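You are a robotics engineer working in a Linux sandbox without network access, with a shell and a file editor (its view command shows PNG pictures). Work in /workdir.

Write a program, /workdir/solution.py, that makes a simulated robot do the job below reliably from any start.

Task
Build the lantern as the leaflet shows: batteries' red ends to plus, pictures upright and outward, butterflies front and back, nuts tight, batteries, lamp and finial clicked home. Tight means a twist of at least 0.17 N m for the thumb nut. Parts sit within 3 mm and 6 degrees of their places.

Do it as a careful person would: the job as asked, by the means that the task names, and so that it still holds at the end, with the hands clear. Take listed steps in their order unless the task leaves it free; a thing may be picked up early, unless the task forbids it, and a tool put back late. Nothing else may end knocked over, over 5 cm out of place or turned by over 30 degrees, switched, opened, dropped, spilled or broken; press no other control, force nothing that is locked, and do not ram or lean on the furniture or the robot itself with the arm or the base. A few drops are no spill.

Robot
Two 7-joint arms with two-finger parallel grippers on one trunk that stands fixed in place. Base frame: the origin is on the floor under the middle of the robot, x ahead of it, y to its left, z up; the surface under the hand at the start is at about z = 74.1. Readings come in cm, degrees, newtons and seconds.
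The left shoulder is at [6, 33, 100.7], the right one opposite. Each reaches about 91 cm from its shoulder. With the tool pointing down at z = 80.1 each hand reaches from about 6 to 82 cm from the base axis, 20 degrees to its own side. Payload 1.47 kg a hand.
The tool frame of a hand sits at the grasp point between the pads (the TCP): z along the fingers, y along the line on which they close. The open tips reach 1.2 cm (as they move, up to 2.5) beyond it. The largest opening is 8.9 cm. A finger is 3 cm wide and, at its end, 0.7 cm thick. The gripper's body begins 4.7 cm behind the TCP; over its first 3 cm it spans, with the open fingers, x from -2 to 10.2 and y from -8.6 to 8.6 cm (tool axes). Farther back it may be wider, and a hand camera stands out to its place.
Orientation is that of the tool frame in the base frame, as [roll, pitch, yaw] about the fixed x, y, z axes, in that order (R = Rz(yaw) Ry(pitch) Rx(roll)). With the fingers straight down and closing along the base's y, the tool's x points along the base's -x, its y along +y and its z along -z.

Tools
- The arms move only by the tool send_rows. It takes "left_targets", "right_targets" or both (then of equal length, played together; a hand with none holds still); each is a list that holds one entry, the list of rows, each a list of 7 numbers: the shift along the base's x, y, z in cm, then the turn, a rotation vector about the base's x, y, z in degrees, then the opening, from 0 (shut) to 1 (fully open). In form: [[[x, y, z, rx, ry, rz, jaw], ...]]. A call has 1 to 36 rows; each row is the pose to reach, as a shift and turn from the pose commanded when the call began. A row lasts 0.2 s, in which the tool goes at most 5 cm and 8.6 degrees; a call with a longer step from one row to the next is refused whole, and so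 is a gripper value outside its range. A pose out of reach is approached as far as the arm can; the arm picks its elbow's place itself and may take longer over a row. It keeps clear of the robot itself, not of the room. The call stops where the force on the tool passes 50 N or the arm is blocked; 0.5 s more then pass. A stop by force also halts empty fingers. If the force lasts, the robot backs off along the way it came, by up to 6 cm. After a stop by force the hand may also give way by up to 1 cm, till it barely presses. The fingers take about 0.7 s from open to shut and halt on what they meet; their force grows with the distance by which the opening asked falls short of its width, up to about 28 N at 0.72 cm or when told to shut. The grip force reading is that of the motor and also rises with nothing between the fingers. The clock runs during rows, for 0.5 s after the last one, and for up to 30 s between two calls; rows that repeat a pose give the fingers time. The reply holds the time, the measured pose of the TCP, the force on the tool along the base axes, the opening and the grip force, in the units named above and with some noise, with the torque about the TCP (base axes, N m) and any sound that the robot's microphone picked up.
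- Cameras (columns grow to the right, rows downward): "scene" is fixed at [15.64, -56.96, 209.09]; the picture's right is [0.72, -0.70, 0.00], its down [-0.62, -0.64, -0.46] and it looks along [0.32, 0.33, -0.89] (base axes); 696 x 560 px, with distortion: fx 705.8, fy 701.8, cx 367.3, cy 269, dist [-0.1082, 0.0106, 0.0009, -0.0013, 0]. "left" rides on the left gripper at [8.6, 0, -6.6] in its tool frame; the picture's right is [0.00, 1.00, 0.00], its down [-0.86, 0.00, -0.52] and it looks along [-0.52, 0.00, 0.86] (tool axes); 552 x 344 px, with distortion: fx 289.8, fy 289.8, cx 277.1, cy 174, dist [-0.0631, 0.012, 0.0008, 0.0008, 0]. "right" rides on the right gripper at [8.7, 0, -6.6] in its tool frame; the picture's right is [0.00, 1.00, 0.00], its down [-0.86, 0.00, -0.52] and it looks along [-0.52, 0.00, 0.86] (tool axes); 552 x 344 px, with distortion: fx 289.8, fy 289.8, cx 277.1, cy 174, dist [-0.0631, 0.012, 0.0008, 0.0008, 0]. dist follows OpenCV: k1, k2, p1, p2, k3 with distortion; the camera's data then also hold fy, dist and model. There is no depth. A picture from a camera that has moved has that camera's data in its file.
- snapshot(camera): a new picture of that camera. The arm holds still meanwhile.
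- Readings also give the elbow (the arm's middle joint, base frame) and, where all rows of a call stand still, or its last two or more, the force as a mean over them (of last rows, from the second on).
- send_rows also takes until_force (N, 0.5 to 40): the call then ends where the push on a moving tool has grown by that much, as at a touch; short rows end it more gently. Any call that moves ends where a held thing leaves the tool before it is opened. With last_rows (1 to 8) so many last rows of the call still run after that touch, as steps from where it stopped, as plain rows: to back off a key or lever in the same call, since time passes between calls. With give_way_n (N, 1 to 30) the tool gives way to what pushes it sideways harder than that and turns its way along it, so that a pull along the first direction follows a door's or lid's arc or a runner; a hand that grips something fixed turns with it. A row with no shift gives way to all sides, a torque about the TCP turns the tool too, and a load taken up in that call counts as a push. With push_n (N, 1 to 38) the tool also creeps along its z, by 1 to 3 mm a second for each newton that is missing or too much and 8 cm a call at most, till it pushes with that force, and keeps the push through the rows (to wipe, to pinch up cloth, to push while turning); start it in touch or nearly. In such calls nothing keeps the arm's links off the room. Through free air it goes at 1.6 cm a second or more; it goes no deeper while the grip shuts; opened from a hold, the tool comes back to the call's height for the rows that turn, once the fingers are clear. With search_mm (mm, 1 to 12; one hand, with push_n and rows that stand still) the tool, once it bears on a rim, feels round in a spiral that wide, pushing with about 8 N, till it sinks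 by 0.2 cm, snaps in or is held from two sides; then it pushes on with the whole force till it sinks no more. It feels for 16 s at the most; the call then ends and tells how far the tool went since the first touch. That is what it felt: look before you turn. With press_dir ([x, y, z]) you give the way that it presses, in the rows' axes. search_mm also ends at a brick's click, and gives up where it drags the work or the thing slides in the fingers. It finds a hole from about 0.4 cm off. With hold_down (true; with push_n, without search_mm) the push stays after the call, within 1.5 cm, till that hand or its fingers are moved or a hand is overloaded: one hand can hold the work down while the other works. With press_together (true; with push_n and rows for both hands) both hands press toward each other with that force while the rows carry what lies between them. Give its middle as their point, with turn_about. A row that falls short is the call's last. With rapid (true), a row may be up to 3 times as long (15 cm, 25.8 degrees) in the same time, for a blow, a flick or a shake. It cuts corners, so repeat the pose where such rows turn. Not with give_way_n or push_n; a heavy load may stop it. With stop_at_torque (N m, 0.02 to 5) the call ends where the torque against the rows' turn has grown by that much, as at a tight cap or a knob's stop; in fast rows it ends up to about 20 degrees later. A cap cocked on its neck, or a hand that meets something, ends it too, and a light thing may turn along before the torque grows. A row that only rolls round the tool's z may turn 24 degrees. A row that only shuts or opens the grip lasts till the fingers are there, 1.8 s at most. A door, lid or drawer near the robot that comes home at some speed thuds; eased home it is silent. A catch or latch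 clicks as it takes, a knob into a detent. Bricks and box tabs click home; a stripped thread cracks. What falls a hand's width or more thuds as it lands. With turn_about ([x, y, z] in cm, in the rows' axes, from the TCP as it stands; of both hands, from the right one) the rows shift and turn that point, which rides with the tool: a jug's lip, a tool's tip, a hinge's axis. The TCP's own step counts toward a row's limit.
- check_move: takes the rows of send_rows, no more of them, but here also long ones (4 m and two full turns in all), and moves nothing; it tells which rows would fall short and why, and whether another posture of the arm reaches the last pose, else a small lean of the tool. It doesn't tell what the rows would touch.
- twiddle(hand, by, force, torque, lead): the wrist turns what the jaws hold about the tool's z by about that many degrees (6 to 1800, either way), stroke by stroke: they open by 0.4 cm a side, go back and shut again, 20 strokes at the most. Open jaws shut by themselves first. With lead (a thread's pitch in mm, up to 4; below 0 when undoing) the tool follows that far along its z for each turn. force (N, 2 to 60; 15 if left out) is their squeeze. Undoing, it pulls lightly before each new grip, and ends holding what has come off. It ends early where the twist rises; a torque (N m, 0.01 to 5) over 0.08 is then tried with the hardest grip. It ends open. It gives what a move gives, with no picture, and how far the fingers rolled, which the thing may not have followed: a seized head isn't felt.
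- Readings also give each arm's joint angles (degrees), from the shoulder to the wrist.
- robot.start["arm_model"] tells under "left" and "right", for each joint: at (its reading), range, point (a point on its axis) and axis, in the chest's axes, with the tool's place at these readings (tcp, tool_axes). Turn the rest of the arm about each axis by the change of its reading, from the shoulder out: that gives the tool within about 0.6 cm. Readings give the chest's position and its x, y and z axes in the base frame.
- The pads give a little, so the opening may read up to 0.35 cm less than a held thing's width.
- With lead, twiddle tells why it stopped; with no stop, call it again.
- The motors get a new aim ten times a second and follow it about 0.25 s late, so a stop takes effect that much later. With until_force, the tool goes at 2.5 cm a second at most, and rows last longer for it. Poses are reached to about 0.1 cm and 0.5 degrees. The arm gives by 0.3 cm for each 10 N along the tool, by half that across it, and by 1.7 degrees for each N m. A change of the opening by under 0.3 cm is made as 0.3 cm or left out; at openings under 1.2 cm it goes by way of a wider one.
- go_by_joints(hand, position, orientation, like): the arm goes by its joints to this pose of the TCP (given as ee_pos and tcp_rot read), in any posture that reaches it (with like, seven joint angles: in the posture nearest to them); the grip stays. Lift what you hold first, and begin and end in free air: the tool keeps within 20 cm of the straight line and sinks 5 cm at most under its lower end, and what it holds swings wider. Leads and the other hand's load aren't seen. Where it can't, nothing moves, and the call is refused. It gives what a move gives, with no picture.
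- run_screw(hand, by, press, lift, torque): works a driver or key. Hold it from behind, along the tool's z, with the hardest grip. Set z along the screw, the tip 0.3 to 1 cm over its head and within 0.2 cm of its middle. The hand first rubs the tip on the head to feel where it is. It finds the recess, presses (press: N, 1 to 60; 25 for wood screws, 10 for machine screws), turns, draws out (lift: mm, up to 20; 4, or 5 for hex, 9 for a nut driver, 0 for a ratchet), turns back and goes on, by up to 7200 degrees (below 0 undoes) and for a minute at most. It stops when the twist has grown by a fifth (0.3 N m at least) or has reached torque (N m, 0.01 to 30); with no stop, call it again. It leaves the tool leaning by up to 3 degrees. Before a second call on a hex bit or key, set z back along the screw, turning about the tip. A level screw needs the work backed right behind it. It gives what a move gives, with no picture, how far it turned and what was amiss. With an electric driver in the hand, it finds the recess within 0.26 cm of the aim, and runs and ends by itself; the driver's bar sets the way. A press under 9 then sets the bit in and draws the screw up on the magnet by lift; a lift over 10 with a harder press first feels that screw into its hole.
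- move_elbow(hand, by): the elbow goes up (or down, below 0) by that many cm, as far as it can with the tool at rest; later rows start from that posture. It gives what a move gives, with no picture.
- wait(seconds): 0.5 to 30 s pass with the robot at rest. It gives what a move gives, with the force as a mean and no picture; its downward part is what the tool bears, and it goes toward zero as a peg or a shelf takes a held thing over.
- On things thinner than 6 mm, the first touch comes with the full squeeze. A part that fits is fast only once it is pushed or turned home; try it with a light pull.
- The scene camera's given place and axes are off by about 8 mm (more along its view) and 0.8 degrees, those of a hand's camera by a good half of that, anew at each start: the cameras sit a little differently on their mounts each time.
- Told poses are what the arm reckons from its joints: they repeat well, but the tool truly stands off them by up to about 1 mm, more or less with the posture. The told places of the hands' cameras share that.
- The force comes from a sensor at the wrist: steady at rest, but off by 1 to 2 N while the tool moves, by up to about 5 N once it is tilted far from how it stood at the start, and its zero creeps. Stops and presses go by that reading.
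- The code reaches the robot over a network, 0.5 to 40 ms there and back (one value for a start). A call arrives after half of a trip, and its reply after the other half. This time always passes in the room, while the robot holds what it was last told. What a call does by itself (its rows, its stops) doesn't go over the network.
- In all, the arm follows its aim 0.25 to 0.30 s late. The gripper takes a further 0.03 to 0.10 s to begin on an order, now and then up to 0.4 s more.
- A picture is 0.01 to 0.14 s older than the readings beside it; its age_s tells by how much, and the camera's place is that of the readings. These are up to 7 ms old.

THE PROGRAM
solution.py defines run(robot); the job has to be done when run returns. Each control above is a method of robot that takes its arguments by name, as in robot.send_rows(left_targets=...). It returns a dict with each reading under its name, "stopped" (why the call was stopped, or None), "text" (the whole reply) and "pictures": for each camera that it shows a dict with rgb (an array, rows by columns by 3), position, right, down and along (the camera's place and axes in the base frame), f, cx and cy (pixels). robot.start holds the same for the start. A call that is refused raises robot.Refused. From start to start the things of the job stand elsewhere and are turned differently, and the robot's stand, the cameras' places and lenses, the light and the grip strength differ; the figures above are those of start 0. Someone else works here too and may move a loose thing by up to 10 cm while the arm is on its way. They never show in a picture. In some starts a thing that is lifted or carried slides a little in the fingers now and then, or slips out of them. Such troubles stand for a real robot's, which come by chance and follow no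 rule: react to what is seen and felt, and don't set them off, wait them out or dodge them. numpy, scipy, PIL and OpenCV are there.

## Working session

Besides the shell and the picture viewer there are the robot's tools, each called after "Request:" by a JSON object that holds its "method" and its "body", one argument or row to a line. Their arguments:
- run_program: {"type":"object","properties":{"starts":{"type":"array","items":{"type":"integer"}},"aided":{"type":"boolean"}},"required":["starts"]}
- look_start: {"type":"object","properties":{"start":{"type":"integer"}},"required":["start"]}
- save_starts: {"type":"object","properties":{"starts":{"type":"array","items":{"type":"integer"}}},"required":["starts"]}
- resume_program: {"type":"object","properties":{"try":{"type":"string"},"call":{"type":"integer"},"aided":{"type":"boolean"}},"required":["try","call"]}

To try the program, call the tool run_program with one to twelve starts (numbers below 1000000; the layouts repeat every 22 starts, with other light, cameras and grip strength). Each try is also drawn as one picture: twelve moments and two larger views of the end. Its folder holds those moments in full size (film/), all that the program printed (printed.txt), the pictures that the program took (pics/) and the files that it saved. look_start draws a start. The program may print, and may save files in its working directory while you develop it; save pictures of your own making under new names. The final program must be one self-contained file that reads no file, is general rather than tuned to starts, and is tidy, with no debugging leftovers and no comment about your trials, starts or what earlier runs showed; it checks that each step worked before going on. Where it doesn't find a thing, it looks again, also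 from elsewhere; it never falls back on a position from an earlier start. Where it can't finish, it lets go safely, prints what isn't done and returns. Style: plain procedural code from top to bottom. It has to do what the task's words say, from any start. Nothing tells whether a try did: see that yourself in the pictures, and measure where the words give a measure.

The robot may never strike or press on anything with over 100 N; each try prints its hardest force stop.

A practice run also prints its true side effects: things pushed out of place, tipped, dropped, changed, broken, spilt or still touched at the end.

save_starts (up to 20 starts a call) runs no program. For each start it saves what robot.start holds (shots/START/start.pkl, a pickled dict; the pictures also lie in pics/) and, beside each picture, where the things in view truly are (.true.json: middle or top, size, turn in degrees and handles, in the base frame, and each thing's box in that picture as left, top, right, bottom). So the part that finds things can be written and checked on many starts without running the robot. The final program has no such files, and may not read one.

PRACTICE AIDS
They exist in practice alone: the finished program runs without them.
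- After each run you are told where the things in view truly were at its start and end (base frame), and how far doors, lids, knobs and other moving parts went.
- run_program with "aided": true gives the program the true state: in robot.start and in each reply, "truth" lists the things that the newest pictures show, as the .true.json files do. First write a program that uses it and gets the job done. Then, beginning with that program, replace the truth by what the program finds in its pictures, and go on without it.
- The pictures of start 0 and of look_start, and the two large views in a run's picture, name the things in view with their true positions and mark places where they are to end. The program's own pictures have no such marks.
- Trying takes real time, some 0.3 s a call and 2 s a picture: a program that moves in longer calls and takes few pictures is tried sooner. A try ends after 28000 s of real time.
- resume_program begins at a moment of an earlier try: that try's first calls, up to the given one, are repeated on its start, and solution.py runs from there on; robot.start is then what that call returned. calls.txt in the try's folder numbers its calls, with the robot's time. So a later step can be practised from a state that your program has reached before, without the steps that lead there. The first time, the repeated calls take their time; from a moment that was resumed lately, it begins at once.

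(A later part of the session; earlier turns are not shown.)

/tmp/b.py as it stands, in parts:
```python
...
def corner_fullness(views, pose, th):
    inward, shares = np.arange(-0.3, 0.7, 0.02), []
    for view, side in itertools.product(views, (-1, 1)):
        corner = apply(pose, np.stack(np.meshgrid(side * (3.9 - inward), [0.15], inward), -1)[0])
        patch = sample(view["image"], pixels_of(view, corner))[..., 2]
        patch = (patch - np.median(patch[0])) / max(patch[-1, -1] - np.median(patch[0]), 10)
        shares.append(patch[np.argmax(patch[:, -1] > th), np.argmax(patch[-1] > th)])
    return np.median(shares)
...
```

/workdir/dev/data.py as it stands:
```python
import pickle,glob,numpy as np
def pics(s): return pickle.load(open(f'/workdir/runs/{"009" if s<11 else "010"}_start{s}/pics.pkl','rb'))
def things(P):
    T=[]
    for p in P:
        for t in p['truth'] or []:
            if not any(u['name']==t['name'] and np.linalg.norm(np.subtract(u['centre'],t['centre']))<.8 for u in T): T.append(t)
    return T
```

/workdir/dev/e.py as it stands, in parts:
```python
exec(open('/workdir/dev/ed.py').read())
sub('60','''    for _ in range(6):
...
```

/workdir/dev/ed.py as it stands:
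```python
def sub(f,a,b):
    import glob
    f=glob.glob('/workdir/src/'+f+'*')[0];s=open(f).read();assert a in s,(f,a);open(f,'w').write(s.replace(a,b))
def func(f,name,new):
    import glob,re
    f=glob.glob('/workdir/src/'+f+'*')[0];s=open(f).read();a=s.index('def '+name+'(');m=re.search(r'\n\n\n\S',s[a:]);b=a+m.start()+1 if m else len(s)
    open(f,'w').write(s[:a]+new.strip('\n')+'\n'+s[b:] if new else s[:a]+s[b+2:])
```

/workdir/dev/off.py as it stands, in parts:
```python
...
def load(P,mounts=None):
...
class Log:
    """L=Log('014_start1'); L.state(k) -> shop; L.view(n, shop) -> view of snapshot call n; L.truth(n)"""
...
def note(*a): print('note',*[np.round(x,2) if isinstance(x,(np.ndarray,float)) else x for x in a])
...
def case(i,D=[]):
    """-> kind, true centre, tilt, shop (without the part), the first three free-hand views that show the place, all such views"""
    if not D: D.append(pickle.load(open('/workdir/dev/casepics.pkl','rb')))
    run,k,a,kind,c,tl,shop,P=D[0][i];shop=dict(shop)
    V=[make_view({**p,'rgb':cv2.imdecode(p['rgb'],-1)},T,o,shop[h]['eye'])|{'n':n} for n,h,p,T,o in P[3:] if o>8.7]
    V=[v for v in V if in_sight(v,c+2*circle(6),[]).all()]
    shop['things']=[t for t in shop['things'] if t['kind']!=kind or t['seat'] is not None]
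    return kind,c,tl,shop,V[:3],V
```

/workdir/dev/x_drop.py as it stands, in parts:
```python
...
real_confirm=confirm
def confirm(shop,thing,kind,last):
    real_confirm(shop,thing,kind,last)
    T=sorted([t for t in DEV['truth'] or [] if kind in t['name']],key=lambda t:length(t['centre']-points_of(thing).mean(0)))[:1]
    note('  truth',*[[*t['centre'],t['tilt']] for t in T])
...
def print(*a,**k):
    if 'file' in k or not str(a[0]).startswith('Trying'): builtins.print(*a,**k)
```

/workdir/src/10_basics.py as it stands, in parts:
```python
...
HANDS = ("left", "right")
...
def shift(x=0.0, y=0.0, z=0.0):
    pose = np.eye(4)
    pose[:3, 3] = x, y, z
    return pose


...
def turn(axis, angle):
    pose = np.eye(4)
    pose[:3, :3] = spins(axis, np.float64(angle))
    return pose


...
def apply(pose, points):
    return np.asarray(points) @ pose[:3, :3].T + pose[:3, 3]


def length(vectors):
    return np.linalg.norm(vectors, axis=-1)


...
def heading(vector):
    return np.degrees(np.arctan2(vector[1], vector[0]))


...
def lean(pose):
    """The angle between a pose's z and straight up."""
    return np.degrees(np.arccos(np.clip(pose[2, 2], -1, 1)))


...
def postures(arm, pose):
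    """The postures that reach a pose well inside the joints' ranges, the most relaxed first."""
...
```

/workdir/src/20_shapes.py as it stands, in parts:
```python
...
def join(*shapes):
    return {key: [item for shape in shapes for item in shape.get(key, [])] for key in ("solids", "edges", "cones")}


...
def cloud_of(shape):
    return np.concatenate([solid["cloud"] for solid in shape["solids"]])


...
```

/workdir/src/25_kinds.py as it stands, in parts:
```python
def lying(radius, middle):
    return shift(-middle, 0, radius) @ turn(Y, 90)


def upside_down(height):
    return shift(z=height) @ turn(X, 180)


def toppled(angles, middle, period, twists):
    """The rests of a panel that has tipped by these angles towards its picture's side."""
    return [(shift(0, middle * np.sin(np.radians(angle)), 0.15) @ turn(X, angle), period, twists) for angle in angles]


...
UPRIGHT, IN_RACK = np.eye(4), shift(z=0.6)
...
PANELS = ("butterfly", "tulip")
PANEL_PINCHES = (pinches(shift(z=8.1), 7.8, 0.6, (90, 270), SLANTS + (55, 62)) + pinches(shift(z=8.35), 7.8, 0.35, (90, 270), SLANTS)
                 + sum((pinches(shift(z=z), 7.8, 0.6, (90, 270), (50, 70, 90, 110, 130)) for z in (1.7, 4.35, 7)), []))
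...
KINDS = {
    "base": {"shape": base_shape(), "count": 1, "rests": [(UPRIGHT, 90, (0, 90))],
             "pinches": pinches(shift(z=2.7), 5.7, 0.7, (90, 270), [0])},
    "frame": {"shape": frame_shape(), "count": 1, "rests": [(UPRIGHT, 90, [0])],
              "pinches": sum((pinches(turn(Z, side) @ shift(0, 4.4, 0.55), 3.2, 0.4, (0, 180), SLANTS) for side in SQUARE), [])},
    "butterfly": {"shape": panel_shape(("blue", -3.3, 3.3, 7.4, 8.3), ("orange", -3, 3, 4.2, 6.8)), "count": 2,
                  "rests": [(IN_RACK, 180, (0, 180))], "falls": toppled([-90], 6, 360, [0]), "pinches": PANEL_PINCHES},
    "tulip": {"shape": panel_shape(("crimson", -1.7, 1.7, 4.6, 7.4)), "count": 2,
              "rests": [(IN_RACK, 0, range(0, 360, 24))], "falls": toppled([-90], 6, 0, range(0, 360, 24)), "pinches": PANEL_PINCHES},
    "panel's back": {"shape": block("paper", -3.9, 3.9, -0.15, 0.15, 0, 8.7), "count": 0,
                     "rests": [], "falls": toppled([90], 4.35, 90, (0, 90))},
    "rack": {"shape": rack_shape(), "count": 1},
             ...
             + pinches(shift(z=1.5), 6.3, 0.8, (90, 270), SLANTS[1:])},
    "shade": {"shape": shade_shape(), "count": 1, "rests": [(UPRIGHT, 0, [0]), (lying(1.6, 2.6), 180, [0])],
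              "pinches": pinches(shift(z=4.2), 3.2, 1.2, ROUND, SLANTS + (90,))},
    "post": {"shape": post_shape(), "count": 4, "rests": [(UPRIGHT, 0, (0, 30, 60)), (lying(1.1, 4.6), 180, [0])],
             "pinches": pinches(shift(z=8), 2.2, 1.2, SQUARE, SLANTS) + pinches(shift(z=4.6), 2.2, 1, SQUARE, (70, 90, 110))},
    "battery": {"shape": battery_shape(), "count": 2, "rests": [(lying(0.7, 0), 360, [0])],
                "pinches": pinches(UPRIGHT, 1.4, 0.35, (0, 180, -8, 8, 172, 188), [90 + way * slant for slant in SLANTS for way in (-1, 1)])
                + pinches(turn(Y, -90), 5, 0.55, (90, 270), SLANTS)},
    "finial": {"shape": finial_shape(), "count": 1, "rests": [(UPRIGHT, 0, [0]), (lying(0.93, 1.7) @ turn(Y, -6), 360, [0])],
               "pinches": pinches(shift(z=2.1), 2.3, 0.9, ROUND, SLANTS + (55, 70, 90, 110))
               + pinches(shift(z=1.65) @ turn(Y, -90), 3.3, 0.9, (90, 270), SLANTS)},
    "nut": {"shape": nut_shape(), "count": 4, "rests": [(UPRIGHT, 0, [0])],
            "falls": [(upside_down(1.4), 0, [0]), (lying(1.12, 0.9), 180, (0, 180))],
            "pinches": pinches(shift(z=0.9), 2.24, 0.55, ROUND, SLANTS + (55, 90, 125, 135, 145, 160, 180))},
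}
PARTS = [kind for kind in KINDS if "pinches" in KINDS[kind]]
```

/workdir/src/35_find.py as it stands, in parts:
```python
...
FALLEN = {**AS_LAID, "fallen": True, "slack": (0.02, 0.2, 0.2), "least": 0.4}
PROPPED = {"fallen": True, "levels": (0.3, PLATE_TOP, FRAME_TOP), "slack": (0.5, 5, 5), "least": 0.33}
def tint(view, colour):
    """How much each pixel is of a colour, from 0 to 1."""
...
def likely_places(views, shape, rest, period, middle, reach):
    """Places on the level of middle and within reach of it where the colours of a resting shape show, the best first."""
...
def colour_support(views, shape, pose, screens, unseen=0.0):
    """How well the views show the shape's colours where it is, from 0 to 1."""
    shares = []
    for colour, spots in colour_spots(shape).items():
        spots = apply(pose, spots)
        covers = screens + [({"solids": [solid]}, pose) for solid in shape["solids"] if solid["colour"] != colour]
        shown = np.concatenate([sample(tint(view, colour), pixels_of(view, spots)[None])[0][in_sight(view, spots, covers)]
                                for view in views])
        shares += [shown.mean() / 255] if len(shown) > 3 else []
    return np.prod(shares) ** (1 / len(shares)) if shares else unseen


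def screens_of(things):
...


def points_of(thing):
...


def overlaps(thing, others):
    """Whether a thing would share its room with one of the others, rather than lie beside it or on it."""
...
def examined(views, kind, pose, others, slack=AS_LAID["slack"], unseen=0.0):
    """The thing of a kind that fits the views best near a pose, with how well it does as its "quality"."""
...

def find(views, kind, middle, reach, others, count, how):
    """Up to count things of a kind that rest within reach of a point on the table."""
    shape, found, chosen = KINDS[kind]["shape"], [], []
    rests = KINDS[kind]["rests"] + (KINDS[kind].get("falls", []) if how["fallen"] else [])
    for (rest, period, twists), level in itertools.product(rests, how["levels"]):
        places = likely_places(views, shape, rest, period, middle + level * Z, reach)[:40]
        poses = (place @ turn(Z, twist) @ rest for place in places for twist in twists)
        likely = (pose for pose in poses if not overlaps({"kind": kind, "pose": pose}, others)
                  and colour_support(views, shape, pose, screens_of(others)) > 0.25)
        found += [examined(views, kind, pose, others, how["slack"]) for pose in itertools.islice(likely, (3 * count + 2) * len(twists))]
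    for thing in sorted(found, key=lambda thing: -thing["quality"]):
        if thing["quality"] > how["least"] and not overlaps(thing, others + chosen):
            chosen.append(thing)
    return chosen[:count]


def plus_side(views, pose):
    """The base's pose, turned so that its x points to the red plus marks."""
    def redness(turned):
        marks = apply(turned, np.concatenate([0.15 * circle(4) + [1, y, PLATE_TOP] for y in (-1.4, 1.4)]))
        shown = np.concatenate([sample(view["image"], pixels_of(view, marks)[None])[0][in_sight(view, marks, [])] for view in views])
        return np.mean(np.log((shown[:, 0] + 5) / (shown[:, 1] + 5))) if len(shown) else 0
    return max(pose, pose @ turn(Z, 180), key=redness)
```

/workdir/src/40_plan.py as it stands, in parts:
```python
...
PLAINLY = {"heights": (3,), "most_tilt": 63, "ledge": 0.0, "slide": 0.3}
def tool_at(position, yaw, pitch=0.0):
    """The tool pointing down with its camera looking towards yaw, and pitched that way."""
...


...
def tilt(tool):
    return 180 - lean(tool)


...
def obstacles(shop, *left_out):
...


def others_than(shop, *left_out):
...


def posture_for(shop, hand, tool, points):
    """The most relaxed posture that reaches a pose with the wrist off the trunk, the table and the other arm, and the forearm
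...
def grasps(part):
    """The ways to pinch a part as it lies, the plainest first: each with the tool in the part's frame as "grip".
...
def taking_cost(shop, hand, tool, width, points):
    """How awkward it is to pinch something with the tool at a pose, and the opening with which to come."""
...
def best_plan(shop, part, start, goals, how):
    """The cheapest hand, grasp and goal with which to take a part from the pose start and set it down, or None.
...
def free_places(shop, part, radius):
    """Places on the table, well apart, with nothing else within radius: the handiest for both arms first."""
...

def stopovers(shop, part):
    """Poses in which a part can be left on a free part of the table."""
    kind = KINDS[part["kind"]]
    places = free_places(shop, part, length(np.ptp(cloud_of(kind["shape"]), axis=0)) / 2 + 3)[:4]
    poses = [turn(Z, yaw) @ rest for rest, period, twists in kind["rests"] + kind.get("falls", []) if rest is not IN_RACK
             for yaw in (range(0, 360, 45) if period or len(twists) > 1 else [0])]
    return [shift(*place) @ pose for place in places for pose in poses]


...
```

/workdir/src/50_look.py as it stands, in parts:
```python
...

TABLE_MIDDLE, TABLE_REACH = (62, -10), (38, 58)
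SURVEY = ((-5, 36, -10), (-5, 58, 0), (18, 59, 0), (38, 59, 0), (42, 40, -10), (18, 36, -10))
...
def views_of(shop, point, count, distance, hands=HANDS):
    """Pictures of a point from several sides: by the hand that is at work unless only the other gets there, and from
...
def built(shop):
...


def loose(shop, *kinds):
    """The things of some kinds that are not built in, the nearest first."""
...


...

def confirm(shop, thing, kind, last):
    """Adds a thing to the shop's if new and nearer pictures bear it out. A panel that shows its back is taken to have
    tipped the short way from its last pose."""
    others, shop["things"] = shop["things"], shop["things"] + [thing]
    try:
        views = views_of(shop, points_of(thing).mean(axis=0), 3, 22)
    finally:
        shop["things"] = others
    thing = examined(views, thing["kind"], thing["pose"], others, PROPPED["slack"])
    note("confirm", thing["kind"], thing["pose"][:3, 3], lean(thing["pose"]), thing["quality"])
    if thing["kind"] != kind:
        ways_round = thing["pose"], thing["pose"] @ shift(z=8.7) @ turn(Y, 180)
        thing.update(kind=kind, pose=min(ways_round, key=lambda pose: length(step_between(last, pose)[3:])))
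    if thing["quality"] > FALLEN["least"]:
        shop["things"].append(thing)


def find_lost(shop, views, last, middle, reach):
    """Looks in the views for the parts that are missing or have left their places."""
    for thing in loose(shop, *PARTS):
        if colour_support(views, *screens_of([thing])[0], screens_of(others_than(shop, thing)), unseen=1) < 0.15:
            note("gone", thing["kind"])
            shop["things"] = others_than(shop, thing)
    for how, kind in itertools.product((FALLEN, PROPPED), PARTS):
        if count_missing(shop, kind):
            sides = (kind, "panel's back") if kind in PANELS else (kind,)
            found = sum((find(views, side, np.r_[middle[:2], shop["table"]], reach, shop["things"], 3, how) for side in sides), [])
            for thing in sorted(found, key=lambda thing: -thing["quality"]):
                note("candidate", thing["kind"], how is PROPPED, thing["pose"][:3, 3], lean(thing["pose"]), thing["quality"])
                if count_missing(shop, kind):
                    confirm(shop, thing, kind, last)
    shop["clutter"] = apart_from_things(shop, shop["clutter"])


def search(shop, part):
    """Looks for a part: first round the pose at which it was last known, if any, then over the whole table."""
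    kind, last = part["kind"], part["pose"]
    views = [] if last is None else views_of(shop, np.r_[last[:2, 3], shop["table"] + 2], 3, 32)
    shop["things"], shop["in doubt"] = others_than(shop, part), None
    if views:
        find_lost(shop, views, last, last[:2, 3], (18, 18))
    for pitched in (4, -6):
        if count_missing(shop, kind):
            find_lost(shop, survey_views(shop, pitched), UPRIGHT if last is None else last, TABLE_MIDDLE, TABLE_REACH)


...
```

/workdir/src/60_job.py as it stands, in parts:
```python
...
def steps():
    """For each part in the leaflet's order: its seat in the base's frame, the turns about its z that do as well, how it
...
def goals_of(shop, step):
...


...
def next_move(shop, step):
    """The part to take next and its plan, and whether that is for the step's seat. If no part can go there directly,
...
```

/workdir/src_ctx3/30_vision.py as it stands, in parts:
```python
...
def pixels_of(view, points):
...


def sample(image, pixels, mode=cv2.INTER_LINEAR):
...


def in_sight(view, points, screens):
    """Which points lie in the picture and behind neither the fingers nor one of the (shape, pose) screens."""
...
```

```bash
cd /workdir && cat /tmp/tp0.txt /tmp/tp1.txt | cut -c1-150; python - <<'E'
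exec(open('dev/ed.py').read())
func('25','lying','''
def tipped(angle, middle, height, axis=Y):
    """The pose of a part that has tipped by an angle, with the point middle on its z at a height over the origin."""
    return shift(z=height) @ turn(axis, angle) @ shift(z=-middle)
''')
func('25','upside_down','');func('25','toppled','')
sub('25','toppled([-90], 6, 360, [0])','[(tipped(-90, 6, 0.15, X), 360, [0])]')
sub('25','''"rests": [(IN_RACK, 0, range(0, 360, 24))], "falls": toppled([-90], 6, 0, range(0, 360, 24)), "pinches": PANEL_PINCHES},''','''"rests": [(IN_RACK, 0, range(0, 360, 24))], "falls": [(tipped(-90, 6, 0.15, X), 0, range(0, 360, 24))],
              "pinches": PANEL_PINCHES},''')
sub('25','toppled([90], 4.35, 90, (0, 90))','[(tipped(90, 4.35, 0.15, X), 90, (0, 90))]')
sub('25','lying(1.6, 2.6)','tipped(90, 2.6, 1.6)');sub('25','lying(1.1, 4.6)','tipped(90, 4.6, 1.1)');sub('25','lying(0.7, 0)','tipped(90, 0, 0.7)')
sub('25','''(lying(0.93, 1.7) @ turn(Y, -6), 360, [0])],
''','''(tipped(84, 1.7, 1.1), 360, [0])],
               "falls": [(tipped(123, 2.1, 1.2), 360, [0]), (tipped(180, 3.25, 0), 0, [0])],
''')
sub('25','SLANTS + (55, 70, 90, 110))','SLANTS + (55, 70, 90, 110, 125, 135, 145))')
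sub('25','upside_down(1.4)','tipped(180, 1.4, 0)');sub('25','lying(1.12, 0.9)','tipped(90, 0.9, 1.12)')
sub('35','''def plus_side(''','''def corner_fullness(views, pose):
    """How fully the two lower corners of a panel's back show: less where they are cut off, as at its true lower end."""
    inward, shares = np.arange(-0.3, 0.7, 0.02), []
    for view, side in itertools.product(views, (-1, 1)):
        corner = apply(pose, np.stack(np.meshgrid(side * (3.9 - inward), [0.15], inward), -1)[0])
        patch = sample(view["image"], pixels_of(view, corner))[..., 2]
        patch = (patch - np.median(patch[0])) / max(patch[-1, -1] - np.median(patch[0]), 10)
        shares.append(patch[np.argmax(patch[:, -1] > 0.8), np.argmax(patch[-1] > 0.8)])
    return np.median(shares)


def plus_side(''')
sub('35','''        shown = np.concatenate([sample(tint(view, colour), pixels_of(view, spots)[None])[0][in_sight(view, spots, covers)]
                                for view in views])
        shares += [shown.mean() / 255] if len(shown) > 3 else []''','''        shown = [share for view in views
                 for share in sample(tint(view, colour), pixels_of(view, spots)[None])[0][in_sight(view, spots, covers)]]
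        shares += [np.mean(shown) / 255] if len(shown) > 3 else []''')
func('50','confirm','''
def confirm(shop, thing, kind):
    """Adds a thing to the shop's as a part of a kind, if new and nearer pictures bear it out."""
    others, shop["things"] = shop["things"], shop["things"] + [thing]
    try:
        views = views_of(shop, points_of(thing).mean(axis=0), 3, 22)
    finally:
        shop["things"] = others
    thing = examined(views, thing["kind"], thing["pose"], others, PROPPED["slack"])
    note("confirm", thing["kind"], thing["pose"][:3, 3], lean(thing["pose"]), thing["quality"])
    if thing["quality"] > FALLEN["least"]:
        if thing["kind"] == "panel's back":
            thing["pose"] = min(thing["pose"], thing["pose"] @ tipped(180, 8.7, 0), key=lambda pose: corner_fullness(views, pose))
        shop["things"].append({**thing, "kind": kind})
''')
sub('50','def find_lost(shop, views, last, middle, reach)','def find_lost(shop, views, middle, reach)')
sub('50','confirm(shop, thing, kind, last)','confirm(shop, thing, kind)')
sub('50','find_lost(shop, views, last, last[:2, 3]','find_lost(shop, views, last[:2, 3]')
sub('50','UPRIGHT if last is None else last, TABLE_MIDDLE','TABLE_MIDDLE')
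E
sed -i 's/,kind,last)/,kind)/g' dev/x_drop.py; grep -n "lying\|upside_down\|toppled" src/*.py dev/t_*.py | head; cat > dev/t_cases.py <<'E'
exec(open('/workdir/dev/off.py').read())
D=pickle.load(open('/workdir/dev/casepics.pkl','rb'));ids=[i for i in D if eval(sys.argv[1],{'i':i,'k':D[i][3]})];del D
for i in ids:
    kind,c,tl,shop,V,A=case(i);t=time.time()
    if not V: print(i,kind,'no views');continue
    for how in (FALLEN,PROPPED):
        f=sorted(sum((find(V,s,np.r_[c[:2]+3,shop['table']],(18,18),shop['things'],3,how) for s in [kind]+["panel's back"]*(kind in PANELS)),[]),key=lambda x:-x['quality'])
        good=[x for x in f if length(points_of(x).mean(0)-c)<1]
        if good: break
    if not good: print(i,kind,tl,'NOT FOUND',c,len(V),[round(float(x['quality']),2) for x in f],flush=True);continue
    part={**good[0],'kind':kind};shop['things']=shop['things']+[part];step=[s for s in steps()[len(built(shop))-1:] if s['kind']==kind][0]
    pickle.dump((shop,part,step),open(f'/tmp/case{i}.pkl','wb'))
    try: p,plan,d=next_move(shop,step);r='direct' if d else 'relay' if p is part else 'neighbour'
    except RuntimeError: r='UNREACHABLE'
    if r!='direct' or part['quality']<.5 or good[0] is not f[0]: print(i,kind,tl,'P' if how is PROPPED else 'F',round(lean(part['pose'])),round(part['quality'],2),good[0] is f[0],c,r,round(time.time()-t),flush=True)
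E
```

```text
0 [ 40. -11.]82 8s ba(ba28)R0/5 buR16/8 tuR16/7 24s
2 [40.  6.]90 10s buL15/8 tuL8/6 buL16/8 tuL34/10 roR10/3 fi(fi6)R56/12 25s
4 [34. -2.]0 11s baR8/8 buL5/7 buL7/7 tuL18/7 18s
6 [36.  4.]90 10s buR15/8 tuL15/7 buL34/10 tuR19/7 17s
8 [36. -2.]0 11s ba(ba29)L0/5 poL10/3 buR6/7 tuL15/7 buL28/9 tuR5/6 27s
10 [42.  0.]0 15s ba(ba10)R0/5 buL6/7 buL5/7 tuL24/8 frR35/10 nu(nu10)R0/3 42s
12 [42.  0.]0 13s ba(ba0)R0/5 buR14/8 tuR25/8 buR43/12 tuR24/8 30s
14 [53. -3.]14 10s buL6/7 buL7/7 tuL15/7 17s
16 [32. 12.]90 13s ba(po0)(ba35)R0/5 buR5/7 buL15/8 tuR13/6 fiR49/13 53s
1 [52. -2.]65 9s baR0/12 tuL13/6 frR20/7 roR10/3 16s
3 [62.  8.]10 9s shR10/3 poL10/3 buL6/7 tuL5/6 buL6/7 tuL15/7 nu(nu0)L0/3 nu(nu0)L0/3 roR10/3 fiL49/13 38s
5 [ 53. -11.]66 9s ba(sh0)R8/8 poL10/3 tuL5/6 buL7/7 tuR14/7 nu(nu10)L0/3 fi(fi6)L56/12 56s
7 [55.  3.]48 10s baL8/8 tuL5/6 buL8/7 tuL19/7 frR28/9 nu(nu28)L0/3 30s
9 [43. 29.]26 16s shL20/6 buL5/7 tuL5/6 buL6/7 tuL8/6 nu(nu0)L0/3 nu(nu0)L0/3 nu(nu0)L0/3 roL20/5 fiL10/4 63s
11 [36.  8.]90 11s ba(po0)(ba0)R0/5 buL6/7 buL17/8 tuL16/7 49s
```

```bash
cd /workdir && sleep 150; tail -n 4 /tmp/tp0.txt /tmp/tp1.txt | cut -c1-150; (python dev/t_cases.py "k in ('tulip','butterfly','finial','lamp')" > /tmp/c0.txt 2>&1 &); timeout 420 python dev/t_cases.py "k in ('post','shade','nut','battery')" > /tmp/c1.txt 2>&1; cat /tmp/c0.txt /tmp/c1.txt | cut -c1-160
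```

```text
==> /tmp/tp0.txt <==
14 [53. -3.]14 10s buL6/7 buL7/7 tuL15/7 17s
16 [32. 12.]90 13s ba(po0)(ba35)R0/5 buR5/7 buL15/8 tuR13/6 fiR49/13 53s
18 [50.  1.]84 15s ba(ba10)R0/5 buL5/7 tuL16/7 nu(nu10)R0/3 46s
20 [55. -9.]9 10s poL10/3 buR5/7 tuL5/6 buL16/8 tuR15/7 18s

==> /tmp/tp1.txt <==
13 [32. 18.]0 16s baL0/11 poL10/4 buR6/7 tuL8/6 buL17/8 tuR17/7 nu(nu0)L0/3 nu!FAIL roR10/3 83s
15 [59.  1.]83 12s baL8/12 poL10/3 tuL5/6 buL7/8 tuL15/7 nu(nu0)L0/3 38s
17 [38. 14.]90 10s buL15/8 tuL5/6 buL16/8 tuL20/8 23s
19 [40. -8.]0 11s buL5/7 tuL6/6 buL17/8 tuL19/7 22s
18 lamp 139 NOT FOUND [ 72.4 -45.4  76.2] 3 []
21 butterfly no views
28 butterfly 90 F 90 0.8 True [56.4 23.8 74.7] UNREACHABLE 37
29 tulip 90 F 90 0.79 True [51.4  8.1 74.7] UNREACHABLE 23
48 tulip 4 NOT FOUND [71.8 20.  79.8] 3 [0.48]
49 butterfly 83 P 83 0.75 True [67.  -5.7 75.7] relay 8
56 lamp 139 NOT FOUND [ 38.1 -31.4  75.8] 3 []
58 tulip 108 P 72 0.81 True [64.4 -3.6 75.4] UNREACHABLE 20
69 butterfly 90 P 89 0.7 True [76.2 -0.5 75.5] UNREACHABLE 26
74 tulip 90 P 89 0.84 True [58.9 13.4 74.9] UNREACHABLE 31
80 butterfly 2 F 1 0.72 False [68.5 -7.6 78.7] direct 1
81 tulip 88 F 90 0.74 True [68.3  5.7 74.1] UNREACHABLE 22
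82 butterfly 104 P 76 0.86 True [71.1  2.9 75.3] UNREACHABLE 27
83 tulip 91 F 90 0.43 True [67.5  5.1 74.9] relay 8
98 butterfly 90 F 90 0.69 True [63.5 30.6 73.2] UNREACHABLE 20
99 tulip 90 F 90 0.87 True [62.4 20.6 73.2] UNREACHABLE 20
102 finial 123 P 78 0.41 True [35.4 -4.4 75.5] UNREACHABLE 19
103 finial 180 F 180 0.55 True [41.5 13.1 75.4] relay 18
1 nut 180 NOT FOUND [ 49.7 -32.7  73.8] 2 [0.75, 0.72, 0.56]
2 battery no views
3 battery no views
14 nut 0 F 0 0.52 True [48.  -9.1 74.8] relay 19
15 nut 0 F 0 0.52 True [48.  -9.1 74.8] relay 16
16 nut 0 F 0 0.71 True [48.  -9.1 74.8] relay 12
17 battery 21 F 90 0.5 True [83.3 10.5 74.9] relay 9
19 shade 90 F 90 0.67 True [ 59.1 -18.2  75.8] relay 3
20 post 90 F 90 0.52 False [68.6 12.3 75.2] UNREACHABLE 87
25 shade 90 F 90 0.62 True [68.4  6.4 76.1] relay 3
26 post 0 NOT FOUND [44.5  2.9 80.9] 3 [0.66, 0.37, 0.36]
27 post 0 P 2 0.34 False [45.1  5.  80.5] UNREACHABLE 85
31 nut 0 F 0 0.83 False [ 64.8 -11.   75.2] UNREACHABLE 11
33 battery 48 F 90 0.5 True [70.6 29.8 75. ] direct 0
35 shade 90 F 90 0.72 True [ 44.5 -32.9  75.9] relay 3
36 post 90 F 90 0.62 False [54.9 15.7 75.4] direct 2
43 post 0 F 0 0.53 False [54.8 23.6 78.9] direct 3
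46 shade 90 F 90 0.64 True [43.7  5.4 76.4] UNREACHABLE 12
47 post 90 F 90 0.59 False [60.1 41.  75.9] UNREACHABLE 58
52 nut 0 F 0 0.74 False [ 64.2 -23.3  75.5] direct 2
53 nut 0 F 0 0.79 False [ 64.2 -23.3  75.5] UNREACHABLE 14
54 battery 136 F 90 0.62 True [38.4 -7.7 74.5] relay 2
55 battery 0 F 90 0.55 True [ 76.8 -12.1  74.5] neighbour 18
57 post 90 F 90 0.62 False [46.5  3.9 74.9] UNREACHABLE 18
60 nut 0 F 0 0.77 False [ 56.1 -23.   74.5] direct 2
61 nut 180 P 3 0.55 False [ 55.3 -36.3  74.5] UNREACHABLE 13
62 nut 0 F 0 0.81 True [ 54.  -21.8  74.5] UNREACHABLE 8
```

```bash
cd /workdir; sed -n '/^def read_arm/,$p' src/10_basics.py; cat dev/t_plan.py
```

```text
def read_arm(start, hand):
    model = start["arm_model"][hand]
    chest = np.array(start["chest position"], float)
    tool = shift(*(chest + model["tcp"]))
    tool[:3, :3] = Rotation.from_euler("xyz", start[hand + "_tcp_rot"], degrees=True).as_matrix()
    return {"at": np.array(model["at"]), "range": np.array(model["range"]), "points": chest + model["point"],
            "axes": unit(np.array(model["axis"])), "tool": tool}


def arm_shape(arm, joints):
    """The places of the seven joints and the tool's pose in a posture."""
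    link = np.eye(4)
    places = []
    for point, axis, angle in zip(arm["points"], arm["axes"], joints - arm["at"]):
        places.append(apply(link, point))
        link = link @ shift(*point) @ turn(axis, angle) @ shift(*-point)
    return np.array(places), link @ arm["tool"]


def angles_for_dot(fixed, axis, turned, value):
    """Both turns about axis after which turned has the given dot product with fixed (nan where there is none)."""
    along = (fixed @ axis) * (turned @ axis)
    cosine, sine = turned @ fixed - along, turned @ np.cross(fixed, axis)
    with np.errstate(invalid="ignore"):
        spread = np.arccos((value - along) / np.hypot(cosine, sine))
    return np.degrees([np.arctan2(sine, cosine) + spread, np.arctan2(sine, cosine) - spread])


def angle_about(axis, start, end):
    cosine = np.sum(start * end, -1) - (start @ axis) * (end @ axis)
    return np.degrees(np.arctan2(np.cross(start, end) @ axis, cosine))


def within_reach(arm, pose):
    """Whether the outstretched arm would be long enough for a pose."""
    places = arm["points"][[0, 3, 4, 6]]
    return length(apply(pose @ inverse(arm["tool"]), places[3]) - places[0]) < length(np.diff(places, axis=0)).sum()


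def postures(arm, pose):
    """The postures that reach a pose well inside the joints' ranges, the most relaxed first."""
    axes, at = arm["axes"], arm["at"]
    shoulder, elbow, wrist, flange = arm["points"][[0, 3, 4, 6]]
    last = pose @ inverse(arm["tool"])
    q7 = np.arange(-168.0, 169.0) - at[6]
    link6 = last[:3, :3] @ spins(axes[6], -q7)
    back = shoulder - apply(last, flange) - link6 @ (wrist - flange)
    upper, fore = shoulder - elbow, wrist - elbow
    bends = angles_for_dot(upper, axes[3], fore, (upper @ upper + fore @ fore - length(back) ** 2) / 2)
    q4 = np.max(wrapped(bends + at[3] - 20) + 20, axis=0) - at[3]
    if not np.any(q4 + at[3] > 40):
        return np.zeros((0, 7))
    back6 = np.einsum("nij,ni->nj", link6, back)
    back4 = spins(axes[3], -q4) @ upper - fore
    found = []
    for q6 in angles_for_dot(axes[4], axes[5], back6, back4 @ axes[4]):
        q5 = angle_about(axes[4], np.einsum("nij,nj->ni", spins(axes[5], q6), back6), back4)
        link3 = link6 @ spins(axes[5], -q6) @ spins(axes[4], -q5) @ spins(axes[3], -q4)
        for q2 in angles_for_dot(axes[0], axes[1], axes[2], link3 @ axes[2] @ axes[0]):
            q1 = angle_about(axes[0], spins(axes[1], q2) @ axes[2], link3 @ axes[2])
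            q3 = angle_about(axes[2], axes[0] @ link3, axes[0] @ spins(axes[1], q2))
            found.append(wrapped(np.stack([q1, q2, q3, q4, q5, q6, q7], 1) + at))
    found = np.concatenate(found)
    inside = np.all((found > arm["range"][:, 0] + 6) & (found < arm["range"][:, 1] - 6), axis=1)
    found = found[inside & np.all(np.abs(found[:, :5] - [0, 0, 0, 100, 0]) < [105, 75, 105, 60, 105], axis=1)]
    return found[np.argsort(strain(found))]


def strain(joints):
    """How awkward a posture is: twisted links, a nearly straight elbow or a last joint near its end."""
    return ((joints[..., 2] / 45) ** 2 + (joints[..., 4] / 70) ** 2 + (np.maximum(60 - joints[..., 3], 0) / 20) ** 2
            + (np.maximum(np.abs(joints[..., 6]) - 150, 0) / 18) ** 2)

exec(open('/workdir/dev/off.py').read())
O={**pickle.load(open('dev/find0.pkl','rb')),**pickle.load(open('dev/find1.pkl','rb'))}
def note(*a): pass
def take(shop,part,plan): shop['held']=part
def set_down(shop,hand,goal): shop['held']['pose']=goal
def calibrate_on_base(*a): pass
for s in eval(sys.argv[1]):
    start=pickle.load(open(f'shots/{s}/start.pkl','rb'))
    shop={'things':[t for k in KINDS for t in O.get((s,k),[])[:KINDS[k]['count']]],'failed':[]};b=shop['things'][0];b['seat']=None;shop['table']=b['pose'][2,3];p0=b['pose']
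    for h in HANDS: shop[h]={**read_arm(start,h),'parked':False}
    find_clutter(shop,load([p for p in data.pics(s) if p['tag']=='survey'],O[s,'M'])[0]);t0=time.process_time()
    stand_base(shop);out=[f"{b['pose'][:2,3].round()}{heading(b['pose'][:3,0])%90:.0f}"+('STAY' if b['pose'] is p0 else ''),f'{time.process_time()-t0:.0f}s']
    for st in steps():
        k=st['kind']
        if not loose(shop,k): out.append('MISSING'+k);continue
        tag=k[:2]
        for a in range(4):
            try: part,p,direct=next_move(shop,st)
            except RuntimeError: p=None;part=loose(shop,k)[0];break
            t=round(tilt(part['pose']@p['grip']))
            if direct: break
            tag+=f"({part['kind'][:2]}{t})";part['pose']=p['goal']
        if not p or not direct: out.append(tag+'!FAIL')
        elif t>4 or '(' in tag or p['cost']>9: out.append(f"{tag}{p['hand'][0].upper()}{t}/{p['cost']:.0f}")
        part['seat']=st['seat'];part['pose']=b['pose']@st['seat']
    print(s,*out,f'{time.process_time()-t0:.0f}s',flush=True)
```

```bash
cd /workdir && pkill -f t_cases; cat > /tmp/b.py <<'E'
exec(open('/workdir/dev/off.py').read())
for i in eval(sys.argv[1]):
    shop,part,step=pickle.load(open(f'/tmp/case{i}.pkl','rb'));pts=obstacles(shop,part);beside=pts[pts[:,2]>points_of(part)[:,2].min()+.4]
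    G=grasps(part);ok=[(h[0],round(tilt(part['pose']@g['grip']))) for g in G for h in HANDS if taking_cost(shop,h,part['pose']@g['grip'],g['width'],beside)[0]<np.inf]
    near=sorted([(round(length(points_of(t)[:,None,:2]-points_of(part)[::3,:2]).min(),1),t['kind']) for t in others_than(shop,part)]+[(round(length(shop['clutter'][:,None,:2]-points_of(part)[::3,:2]).min(),1),'clutter')])[:3]
    print(i,part['kind'],len(G),'takes',len(ok),ok[:3],'stops',len(stopovers(shop,part)),[(float(a),b) for a,b in near])
E
python /tmp/b.py "(28,29,81,98,99,20,31,47,53,57,61,62,46,102)"
```

```text
28 butterfly 42 takes 22 [('l', 0), ('l', 0), ('l', 0)] stops 32 [(1.4, 'clutter'), (4.4, 'rack'), (5.4, 'tulip')]
29 tulip 42 takes 16 [('l', 0), ('r', 0), ('l', 0)] stops 32 [(0.1, 'base'), (1.0, 'clutter'), (3.0, 'butterfly')]
81 tulip 42 takes 23 [('l', 0), ('l', 0), ('l', 0)] stops 32 [(0.6, 'clutter'), (1.3, 'rack'), (8.9, 'butterfly')]
98 butterfly 42 takes 22 [('l', 0), ('l', 0), ('l', 0)] stops 32 [(1.5, 'post'), (4.7, 'clutter'), (5.8, 'base')]
99 tulip 42 takes 14 [('l', 0), ('l', 0), ('l', 0)] stops 32 [(0.6, 'butterfly'), (0.9, 'post'), (2.6, 'rack')]
20 post 10 takes 6 [('l', 0), ('l', 0), ('l', 20)] stops 64 [(8.7, 'rack'), (8.8, 'clutter'), (9.7, 'tulip')]
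31 nut 312 takes 274 [('r', 0), ('r', 0), ('r', 0)] stops 40 [(15.8, 'base'), (16.8, 'frame'), (17.0, 'tulip')]
47 post 10 takes 6 [('l', 0), ('l', 0), ('l', 20)] stops 64 [(1.6, 'clutter'), (17.6, 'rack'), (18.9, 'tulip')]
53 nut 312 takes 244 [('r', 0), ('r', 0), ('r', 0)] stops 40 [(5.4, 'finial'), (13.6, 'leaflet'), (16.0, 'roof')]
57 post 10 takes 0 [] stops 64 [(0.6, 'base'), (5.0, 'battery'), (5.1, 'clutter')]
61 nut 294 takes 210 [('r', 3), ('r', 3), ('r', 3)] stops 40 [(2.3, 'finial'), (11.4, 'roof'), (23.3, 'leaflet')]
62 nut 312 takes 329 [('r', 0), ('r', 0), ('r', 0)] stops 40 [(10.9, 'finial'), (14.7, 'shade'), (17.9, 'rack')]
46 shade 6 takes 0 [] stops 36 [(1.2, 'base'), (6.0, 'post'), (6.2, 'lamp')]
102 finial 54 takes 0 [] stops 72 [(0.3, 'base'), (1.1, 'frame'), (1.4, 'post')]
```

```bash
cd /workdir && sed -i "s/step=\[s for s in steps().*/step=steps()[shop['k']]/" dev/t_cases.py && sed -i "s/shop,P=D\[0\]\[i\];shop=dict(shop)/shop,P=D[0][i];shop=dict(shop,k=k)/" dev/off.py && cat > /tmp/c.py <<'E'
exec(open('/workdir/dev/off.py').read())
C=pickle.load(open('/workdir/dev/cases.pkl','rb'))
for i in eval(sys.argv[1]):
    shop,part,s0=pickle.load(open(f'/tmp/case{i}.pkl','rb'));step=steps()[C[i][1]];goals=goals_of(shop,step);t=time.time()
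    stops=stopovers(shop,part)[:16];on=[best_plan(shop,part,s,goals,step) for s in stops]
    print(i,C[i][:2],np.allclose(s0['seat'],step['seat']),shop['lantern'][:2,3],'direct',bool(best_plan(shop,part,part['pose'],goals,step)),'onward',sum(map(bool,on)),round(time.time()-t))
E
python /tmp/c.py "(28,29,81,98,99,20,31,47,53,61,62)"
```

```text
28 ('023_start45', 8) True [41.09 -0.09] direct False onward 8 3
29 ('023_start45', 9) True [41.15 -0.12] direct False onward 7 3
81 ('023_start52', 9) True [36.19 -0.08] direct False onward 0 2
98 ('023_start53', 8) True [43.66 29.23] direct False onward 7 3
99 ('023_start53', 9) True [43.62 29.25] direct False onward 7 3
20 ('023_start44', 6) False [ 39.92 -11.36] direct False onward 12 1
31 ('023_start45', 14) False [41.2 -0.1] direct True onward 2 6
47 ('023_start48', 5) False [33.95 -1.74] direct False onward 13 1
53 ('023_start48', 14) False [33.96 -1.83] direct True onward 2 7
61 ('023_start49', 15) False [37.69  1.76] direct True onward 2 6
62 ('023_start49', 15) False [37.69  1.76] direct True onward 2 7
```

```bash
cd /workdir && python - <<'E'
exec(open('dev/ed.py').read())
sub('25','''PARTS = [kind for kind in KINDS if "pinches" in KINDS[kind]]
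''','''PARTS = [kind for kind in KINDS if "pinches" in KINDS[kind]]


def rests_of(kind, fallen):
    """A kind's rests, each after the kind whose look it then has."""
    sides = (kind, "panel's back") if kind in PANELS else (kind,)
    return [(side, *rest) for side in sides for rest in KINDS[side]["rests"] + (KINDS[side].get("falls", []) if fallen else [])]
''')
func('40','stopovers','''
def stopovers(shop, part):
    """Poses in which a part can be left on a free part of the table."""
    places = free_places(shop, part, length(np.ptp(cloud_of(KINDS[part["kind"]]["shape"]), axis=0)) / 2 + 3)[:4]
    poses = [turn(Z, yaw) @ rest for _, rest, period, twists in rests_of(part["kind"], True) if rest is not IN_RACK
             for yaw in (range(0, 360, 45) if period or len(twists) > 1 else [0])]
    return [shift(*place) @ pose for place in places for pose in poses]
''')
func('35','find','''
def find(views, kind, middle, reach, others, count, how):
    """Up to count things of a kind that rest within reach of a point on the table, the best first."""
    found, chosen = [], []
    for (side, rest, period, twists), level in itertools.product(rests_of(kind, how["fallen"]), how["levels"]):
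        shape = KINDS[side]["shape"]
        places = likely_places(views, shape, rest, period, middle + level * Z, reach)[:40]
        poses = (place @ turn(Z, twist) @ rest for place in places for twist in twists)
        likely = (pose for pose in poses if not overlaps({"kind": side, "pose": pose}, others)
                  and colour_support(views, shape, pose, screens_of(others)) > 0.25)
        found += [examined(views, side, pose, others, how["slack"]) for pose in itertools.islice(likely, (3 * count + 2) * len(twists))]
    for thing in sorted(found, key=lambda thing: -thing["quality"]):
        if thing["quality"] > how["least"] and not overlaps(thing, others + chosen):
            chosen.append(thing)
    return chosen[:count]
''')
sub('50','''            sides = (kind, "panel's back") if kind in PANELS else (kind,)
            found = sum((find(views, side, np.r_[middle[:2], shop["table"]], reach, shop["things"], 3, how) for side in sides), [])
            for thing in sorted(found, key=lambda thing: -thing["quality"]):''','''            for thing in find(views, kind, np.r_[middle[:2], shop["table"]], reach, shop["things"], 3, how):''')
s=open('dev/t_cases.py').read()
import re
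s=re.sub(r"f=sorted\(sum.*","f=find(V,kind,np.r_[c[:2]+3,shop['table']],(18,18),shop['things'],4,how)",s);open('dev/t_cases.py','w').write(s)
E
cat > /tmp/c.py <<'E'
exec(open('/workdir/dev/off.py').read())
for d in sorted(glob.glob('/workdir/runs/02[23]_start*'))[int(sys.argv[1])::2]:
    o=[]
    for k in range(8,12):
        if not os.path.exists(f'{d}/state{k}.pkl'): continue
        shop=pickle.load(open(f'{d}/state{k}.pkl','rb'))[1];step=steps()[k];goals=goals_of(shop,step)
        if not loose(shop,step['kind']): continue
        part=loose(shop,step['kind'])[0];S=stopovers(shop,part)
        on=np.array([bool(best_plan(shop,part,s,goals,step)) for s in S[:32]]).reshape(-1,2,8);o.append(on.sum((0,2)))
    print(d[-2:],shop['lantern'][:2,3].round(),*o,flush=True)
E
python /tmp/c.py 0 > /tmp/c0.txt & python /tmp/c.py 1; wait; cat /tmp/c0.txt
```

```text
55 [34. 18.] [ 0 11] [12  5] [ 9 10] [9 6]
57 [32. 18.] [14  6] [9 5] [9 6]
59 [34. -0.] [0 8] [8 8] [8 8] [8 8]
61 [40. 14.] [0 9] [10  4] [11  9] [ 5 10]
63 [38. -8.] [7 7] [8 7] [0 7] [3 7]
65 [40. 16.] [ 6 10] [ 6 10] [6 9] [10  6]
45 [41. -0.] [8 8] [7 7] [7 7] [8 8]
47 [40. -4.] [7 7]
49 [38.  2.] [8 8] [9 9] [9 9] [0 9]
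51 [55.  3.] [8 5] [10  6] [2 9] [7 8]
53 [44. 29.] [7 7] [7 7] [6 7] [0 7]
54 [42.  0.] [6 6] [6 6] [6 6] [6 6]
56 [42.  0.] [6 6] [8 6] [8 6] [8 6]
58 [42. -0.] [5 5] [5 5] [5 5] [0 5]
60 [32. 12.] [0 8] [10  8] [10  6] [5 8]
62 [50.  1.] [0 4] [5 5] [5 5] [5 5]
64 [40. -4.] [7 7] [7 7] [7 7] [6 7]
44 [ 40. -11.] [4 7] [4 7] [8 7] [6 7]
46 [40.  4.] [8 9] [10  9] [9 9] [9 9]
48 [34. -2.] [9 9] [0 9] [9 9] [9 9]
50 [36.  4.] [ 0 11] [11 10] [8 8]
52 [36. -0.] [9 7] [0 7] [9 7] [9 8]
```

```bash
cd /workdir; tail -1 /tmp/tp1.txt; sed -i "s/except RuntimeError: p=None;/except RuntimeError: pickle.dump((shop,loose(shop,k)[0],st),open(f'\/tmp\/case{1000+s}.pkl','wb'));p=None;/" dev/t_plan.py; python dev/t_plan.py "[13]"; python /tmp/b.py "[1013]"; python - <<'E'
exec(open('/workdir/dev/off.py').read())
shop,part,step=pickle.load(open('/tmp/case1013.pkl','rb'));print(part['pose'][:3,3],step['seat'][:3,3],(shop['lantern']@step['seat'])[:3,3])
for t in shop['things']:
    if t['seat'] is None: print(t['kind'],t['pose'][:3,3],round(heading(t['pose'][:3,0])))
E
```

```text
21 [40. 16.]0 13s tuL12/7 buL20/9 nu(nu0)L0/3 40s
13 [32. 18.]0 16s baL0/11 poL10/4 buR6/7 tuL8/6 buL17/8 tuR17/7 nu(nu0)L0/3 nu!FAIL roR10/3 76s
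1013 nut 312 takes 187 [('r', 0), ('r', 0), ('r', 0)] stops 40 [(12.1, 'roof'), (19.0, 'finial'), (23.8, 'leaflet')]
[ 64.79 -43.5   74.3 ] [-4.6  4.6 11.7] [27.4  22.6  85.91]
rack [75.44  0.79 74.13] -89
leaflet [ 87.5  -19.9   74.52] -84
roof [ 79.62 -35.17  74.33] 0
finial [ 63.3  -22.31  74.23] 0
nut [ 64.79 -43.5   74.3 ] 0
```

```bash
cd /workdir && python - <<'E'
exec(open('/workdir/dev/off.py').read())
shop,part,step=pickle.load(open('/tmp/case1013.pkl','rb'));g=grasps(part)[0];pts=obstacles(shop,part)
S=stopovers(shop,part);print([s[:2,3] for s in S[::10]])
for h in HANDS:
  for dz in (0,6):
    o=''
    for goal,_ in goals_of(shop,step):
        T=shift(z=dz)@goal@g['grip'];o+=f" {len(postures(shop[h],T))}{'+' if posture_for(shop,h,T,pts) is not None else '-'}"
    print(h,dz,o)
for s in S[::10]:
    p=best_plan(shop,part,s,goals_of(shop,step),step);q=best_plan(shop,part,part['pose'],[(s,0)],PLAINLY);print(p and p['hand'],q and q['hand'])
E
```

```text
[array([42.,  0.]), array([36., -4.]), array([46., -6.]), array([46.,  6.])]
left 0  0- 0- 0- 0- 0- 0- 0- 0- 0- 0- 0- 0- 0- 0- 0- 0- 0- 0- 0- 0- 0- 0- 0- 0-
left 6  92+ 92+ 92+ 92+ 92+ 92+ 92+ 92+ 84+ 69+ 69+ 69+ 69+ 69+ 75+ 90+ 92+ 92+ 92+ 92+ 92+ 92+ 92+ 92+
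right 0  60- 60- 60- 60- 60- 60- 60- 60- 60- 60- 60- 60- 60- 60- 60- 54- 50- 40- 37- 37- 48- 60- 60- 60-
right 6  59- 59- 59- 59- 59- 59- 59- 59- 59- 59- 59- 59- 59- 59- 59- 51- 48- 41- 36- 36- 48- 59- 59- 59-
None right
None right
None right
None right
```

```bash
cd /workdir && python - <<'E'
exec(open('/workdir/dev/off.py').read())
shop,part,step=pickle.load(open('/tmp/case1013.pkl','rb'));g=grasps(part)[0];pts=obstacles(shop,part)
src=open('src/10_basics.py').read();exec(src[src.index('def postures'):].replace('[105, 75, 105, 60, 105]','[125, 105, 125, 70, 125]'))
print(shop['left']['range'].T)
for dz in (0,6):
    T=shift(z=dz)@goals_of(shop,step)[0][0]@g['grip'];P=postures(shop['left'],T);print(len(P));print(P[::len(P)//5])
# map of feasibility, tool down
for z in (3,12):
    print(z)
    for x in range(22,36,2): print(x,''.join('%4d'%(postures(shop['left'],tool_at([x,y,74+z],0))[:,3].min(initial=199)) for y in range(0,44,4)))
E
```

```text
[[-175. -116. -175.   -3. -175.  -95. -175.]
 [ 175.  118.  175.  181.  175.  178.  175.]]
165
[[ 26.02 -44.73  -0.07 167.06  -0.08  57.62  11.  ]
 [  2.63 -48.15  24.26 166.33  20.52  60.76  -6.  ]
 [ 70.35 -58.94 -43.7  164.41 -38.88  70.67  44.  ]
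 [-39.42 -81.54  56.48 161.41  55.63  91.95 -39.  ]
 [-82.07  91.16 121.99 160.37 -59.93 101.34  66.  ]]
137
[[ 26.03 -48.92  -0.06 158.98  -0.07  69.89  11.  ]
 [  5.4  -51.22  17.42 158.56  14.21  71.83  -3.  ]
 [ 64.89 -57.73 -31.59 157.44 -27.02  77.45  38.  ]
 [-31.2  -69.48  42.47 155.59  39.27  88.03 -30.  ]
 [ 99.83 -85.03 -47.42 153.36 -48.89 102.97  65.  ]
 [-61.07 -98.5   46.99 151.46  54.22 116.85 -53.  ]]
3
22  123 131 139 146 153 159 163 167 168 168 165
24  120 129 137 144 150 155 160 163 164 164 161
26  118 126 134 141 147 152 156 159 160 160 158
28  115 123 131 137 143 148 152 155 156 155 154
30  112 120 128 134 140 144 148 150 152 151 149
32  108 117 124 131 136 140 144 146 147 147 145
34  105 113 120 127 132 136 140 142 143 143 141
12
22  120 129 137 144 151 156 161 165 166 166 163
24  118 126 134 141 147 153 157 160 162 161 159
26  115 124 131 138 144 149 153 156 157 157 155
28  112 121 128 135 141 146 150 152 153 153 151
30  109 118 125 132 137 142 146 148 149 149 147
32  106 114 122 128 134 138 141 144 145 144 143
34  102 111 118 124 130 134 137 139 140 140 139
```

```bash
cd /workdir && python - <<'E'
exec(open('/workdir/dev/off.py').read())
for r in ('022_start55','022_start57','022_start60','022_start59','023_start48'):
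    L=Log(r);J=np.array([c[2][h+'_joint angles'] for c in L.calls.values() for h in HANDS if h+'_joint angles' in c[2]])
    print(r,J.min(0),J.max(0),L.txt.count('out of reach'))
E
grep -h "out of reach\|itself" runs/0*/trace.txt runs/0*/printed.txt | sed 's/.* o [0-9.]*//' | sed -E 's/[0-9.]+/N/g' | cut -c1-200 | sort | uniq -c | sort -rn | head -8
```

```text
022_start55 [ -38.3  -56.6  -17.1   42.   -28.3   25.6 -170.2] [ 76.   65.4  79.4 168.2  21.1  88.5 144. ] 2
022_start57 [ -10.1  -44.8  -48.8   42.2  -36.8   -8.2 -162.3] [ 71.1  62.   19.8 162.6  45.9  92.2 153.3] 2
022_start60 [ -29.2  -43.3  -57.2   40.1  -35.6  -27.8 -164.3] [ 86.8  67.2  32.7 158.5  12.9 116.8 155.4] 2
022_start59 [ -10.3  -33.8  -32.5   41.8  -19.5   31.3 -164.7] [ 77.   62.2  23.5 148.3  38.2 128.6 161.4] 2
023_start48 [ -82.2  -95.6  -38.7   41.8  -72.    13.9 -162.2] [ 78.7  64.9  74.7 147.5 106.2 120.3 159. ] 2
     41  right hand out of reach, approached as far as the arm can: row N
     40  left hand out of reach, approached as far as the arm can: row N
     24  left hand out of reach, approached as far as the arm can: row N (row N: joint N, N at its end (N is at the shoulder); short by N cm and N degrees)
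      2 post N [N, -N, N] [-N, -N, N] F [N, -N, -N] T [N, N, N] open N N [N, N, N, -N, -N, N, -N] ['right hand out of reach, approached as far as the arm can: row N (row N: joint N at its end (N is at the sho
      1 top N [N, -N, N] [-N, -N, N] F [N, -N, -N] T [N, N, -N] open N N None ['right hand out of reach, approached as far as the arm can: row N (row N: the arm is stretched; short by N cm and N degrees)', "r
      1 rack N [N, -N, N] [-N, -N, N] F [N, -N, N] T [N, N, N] open N N [N, N, N, N, -N, N, -N] ['right hand out of reach, approached as far as the arm can: row N (row N: the arm is stretched; short by N cm a
      1 post N [N, -N, N] [-N, -N, N] F [N, N, N] T [-N, -N, N] open N N [N, N, N, -N, -N, N, -N] ['right hand out of reach, approached as far as the arm can: row N (row N: joint N at its end (N is at the sho
      1 leafN N [N, -N, N] [N, N, -N] F [N, -N, N] T [N, N, N] open N N None ['right hand out of reach, approached as far as the arm can: row N (row N: joint N at its end (N is at the shoulder); short by N cm
```

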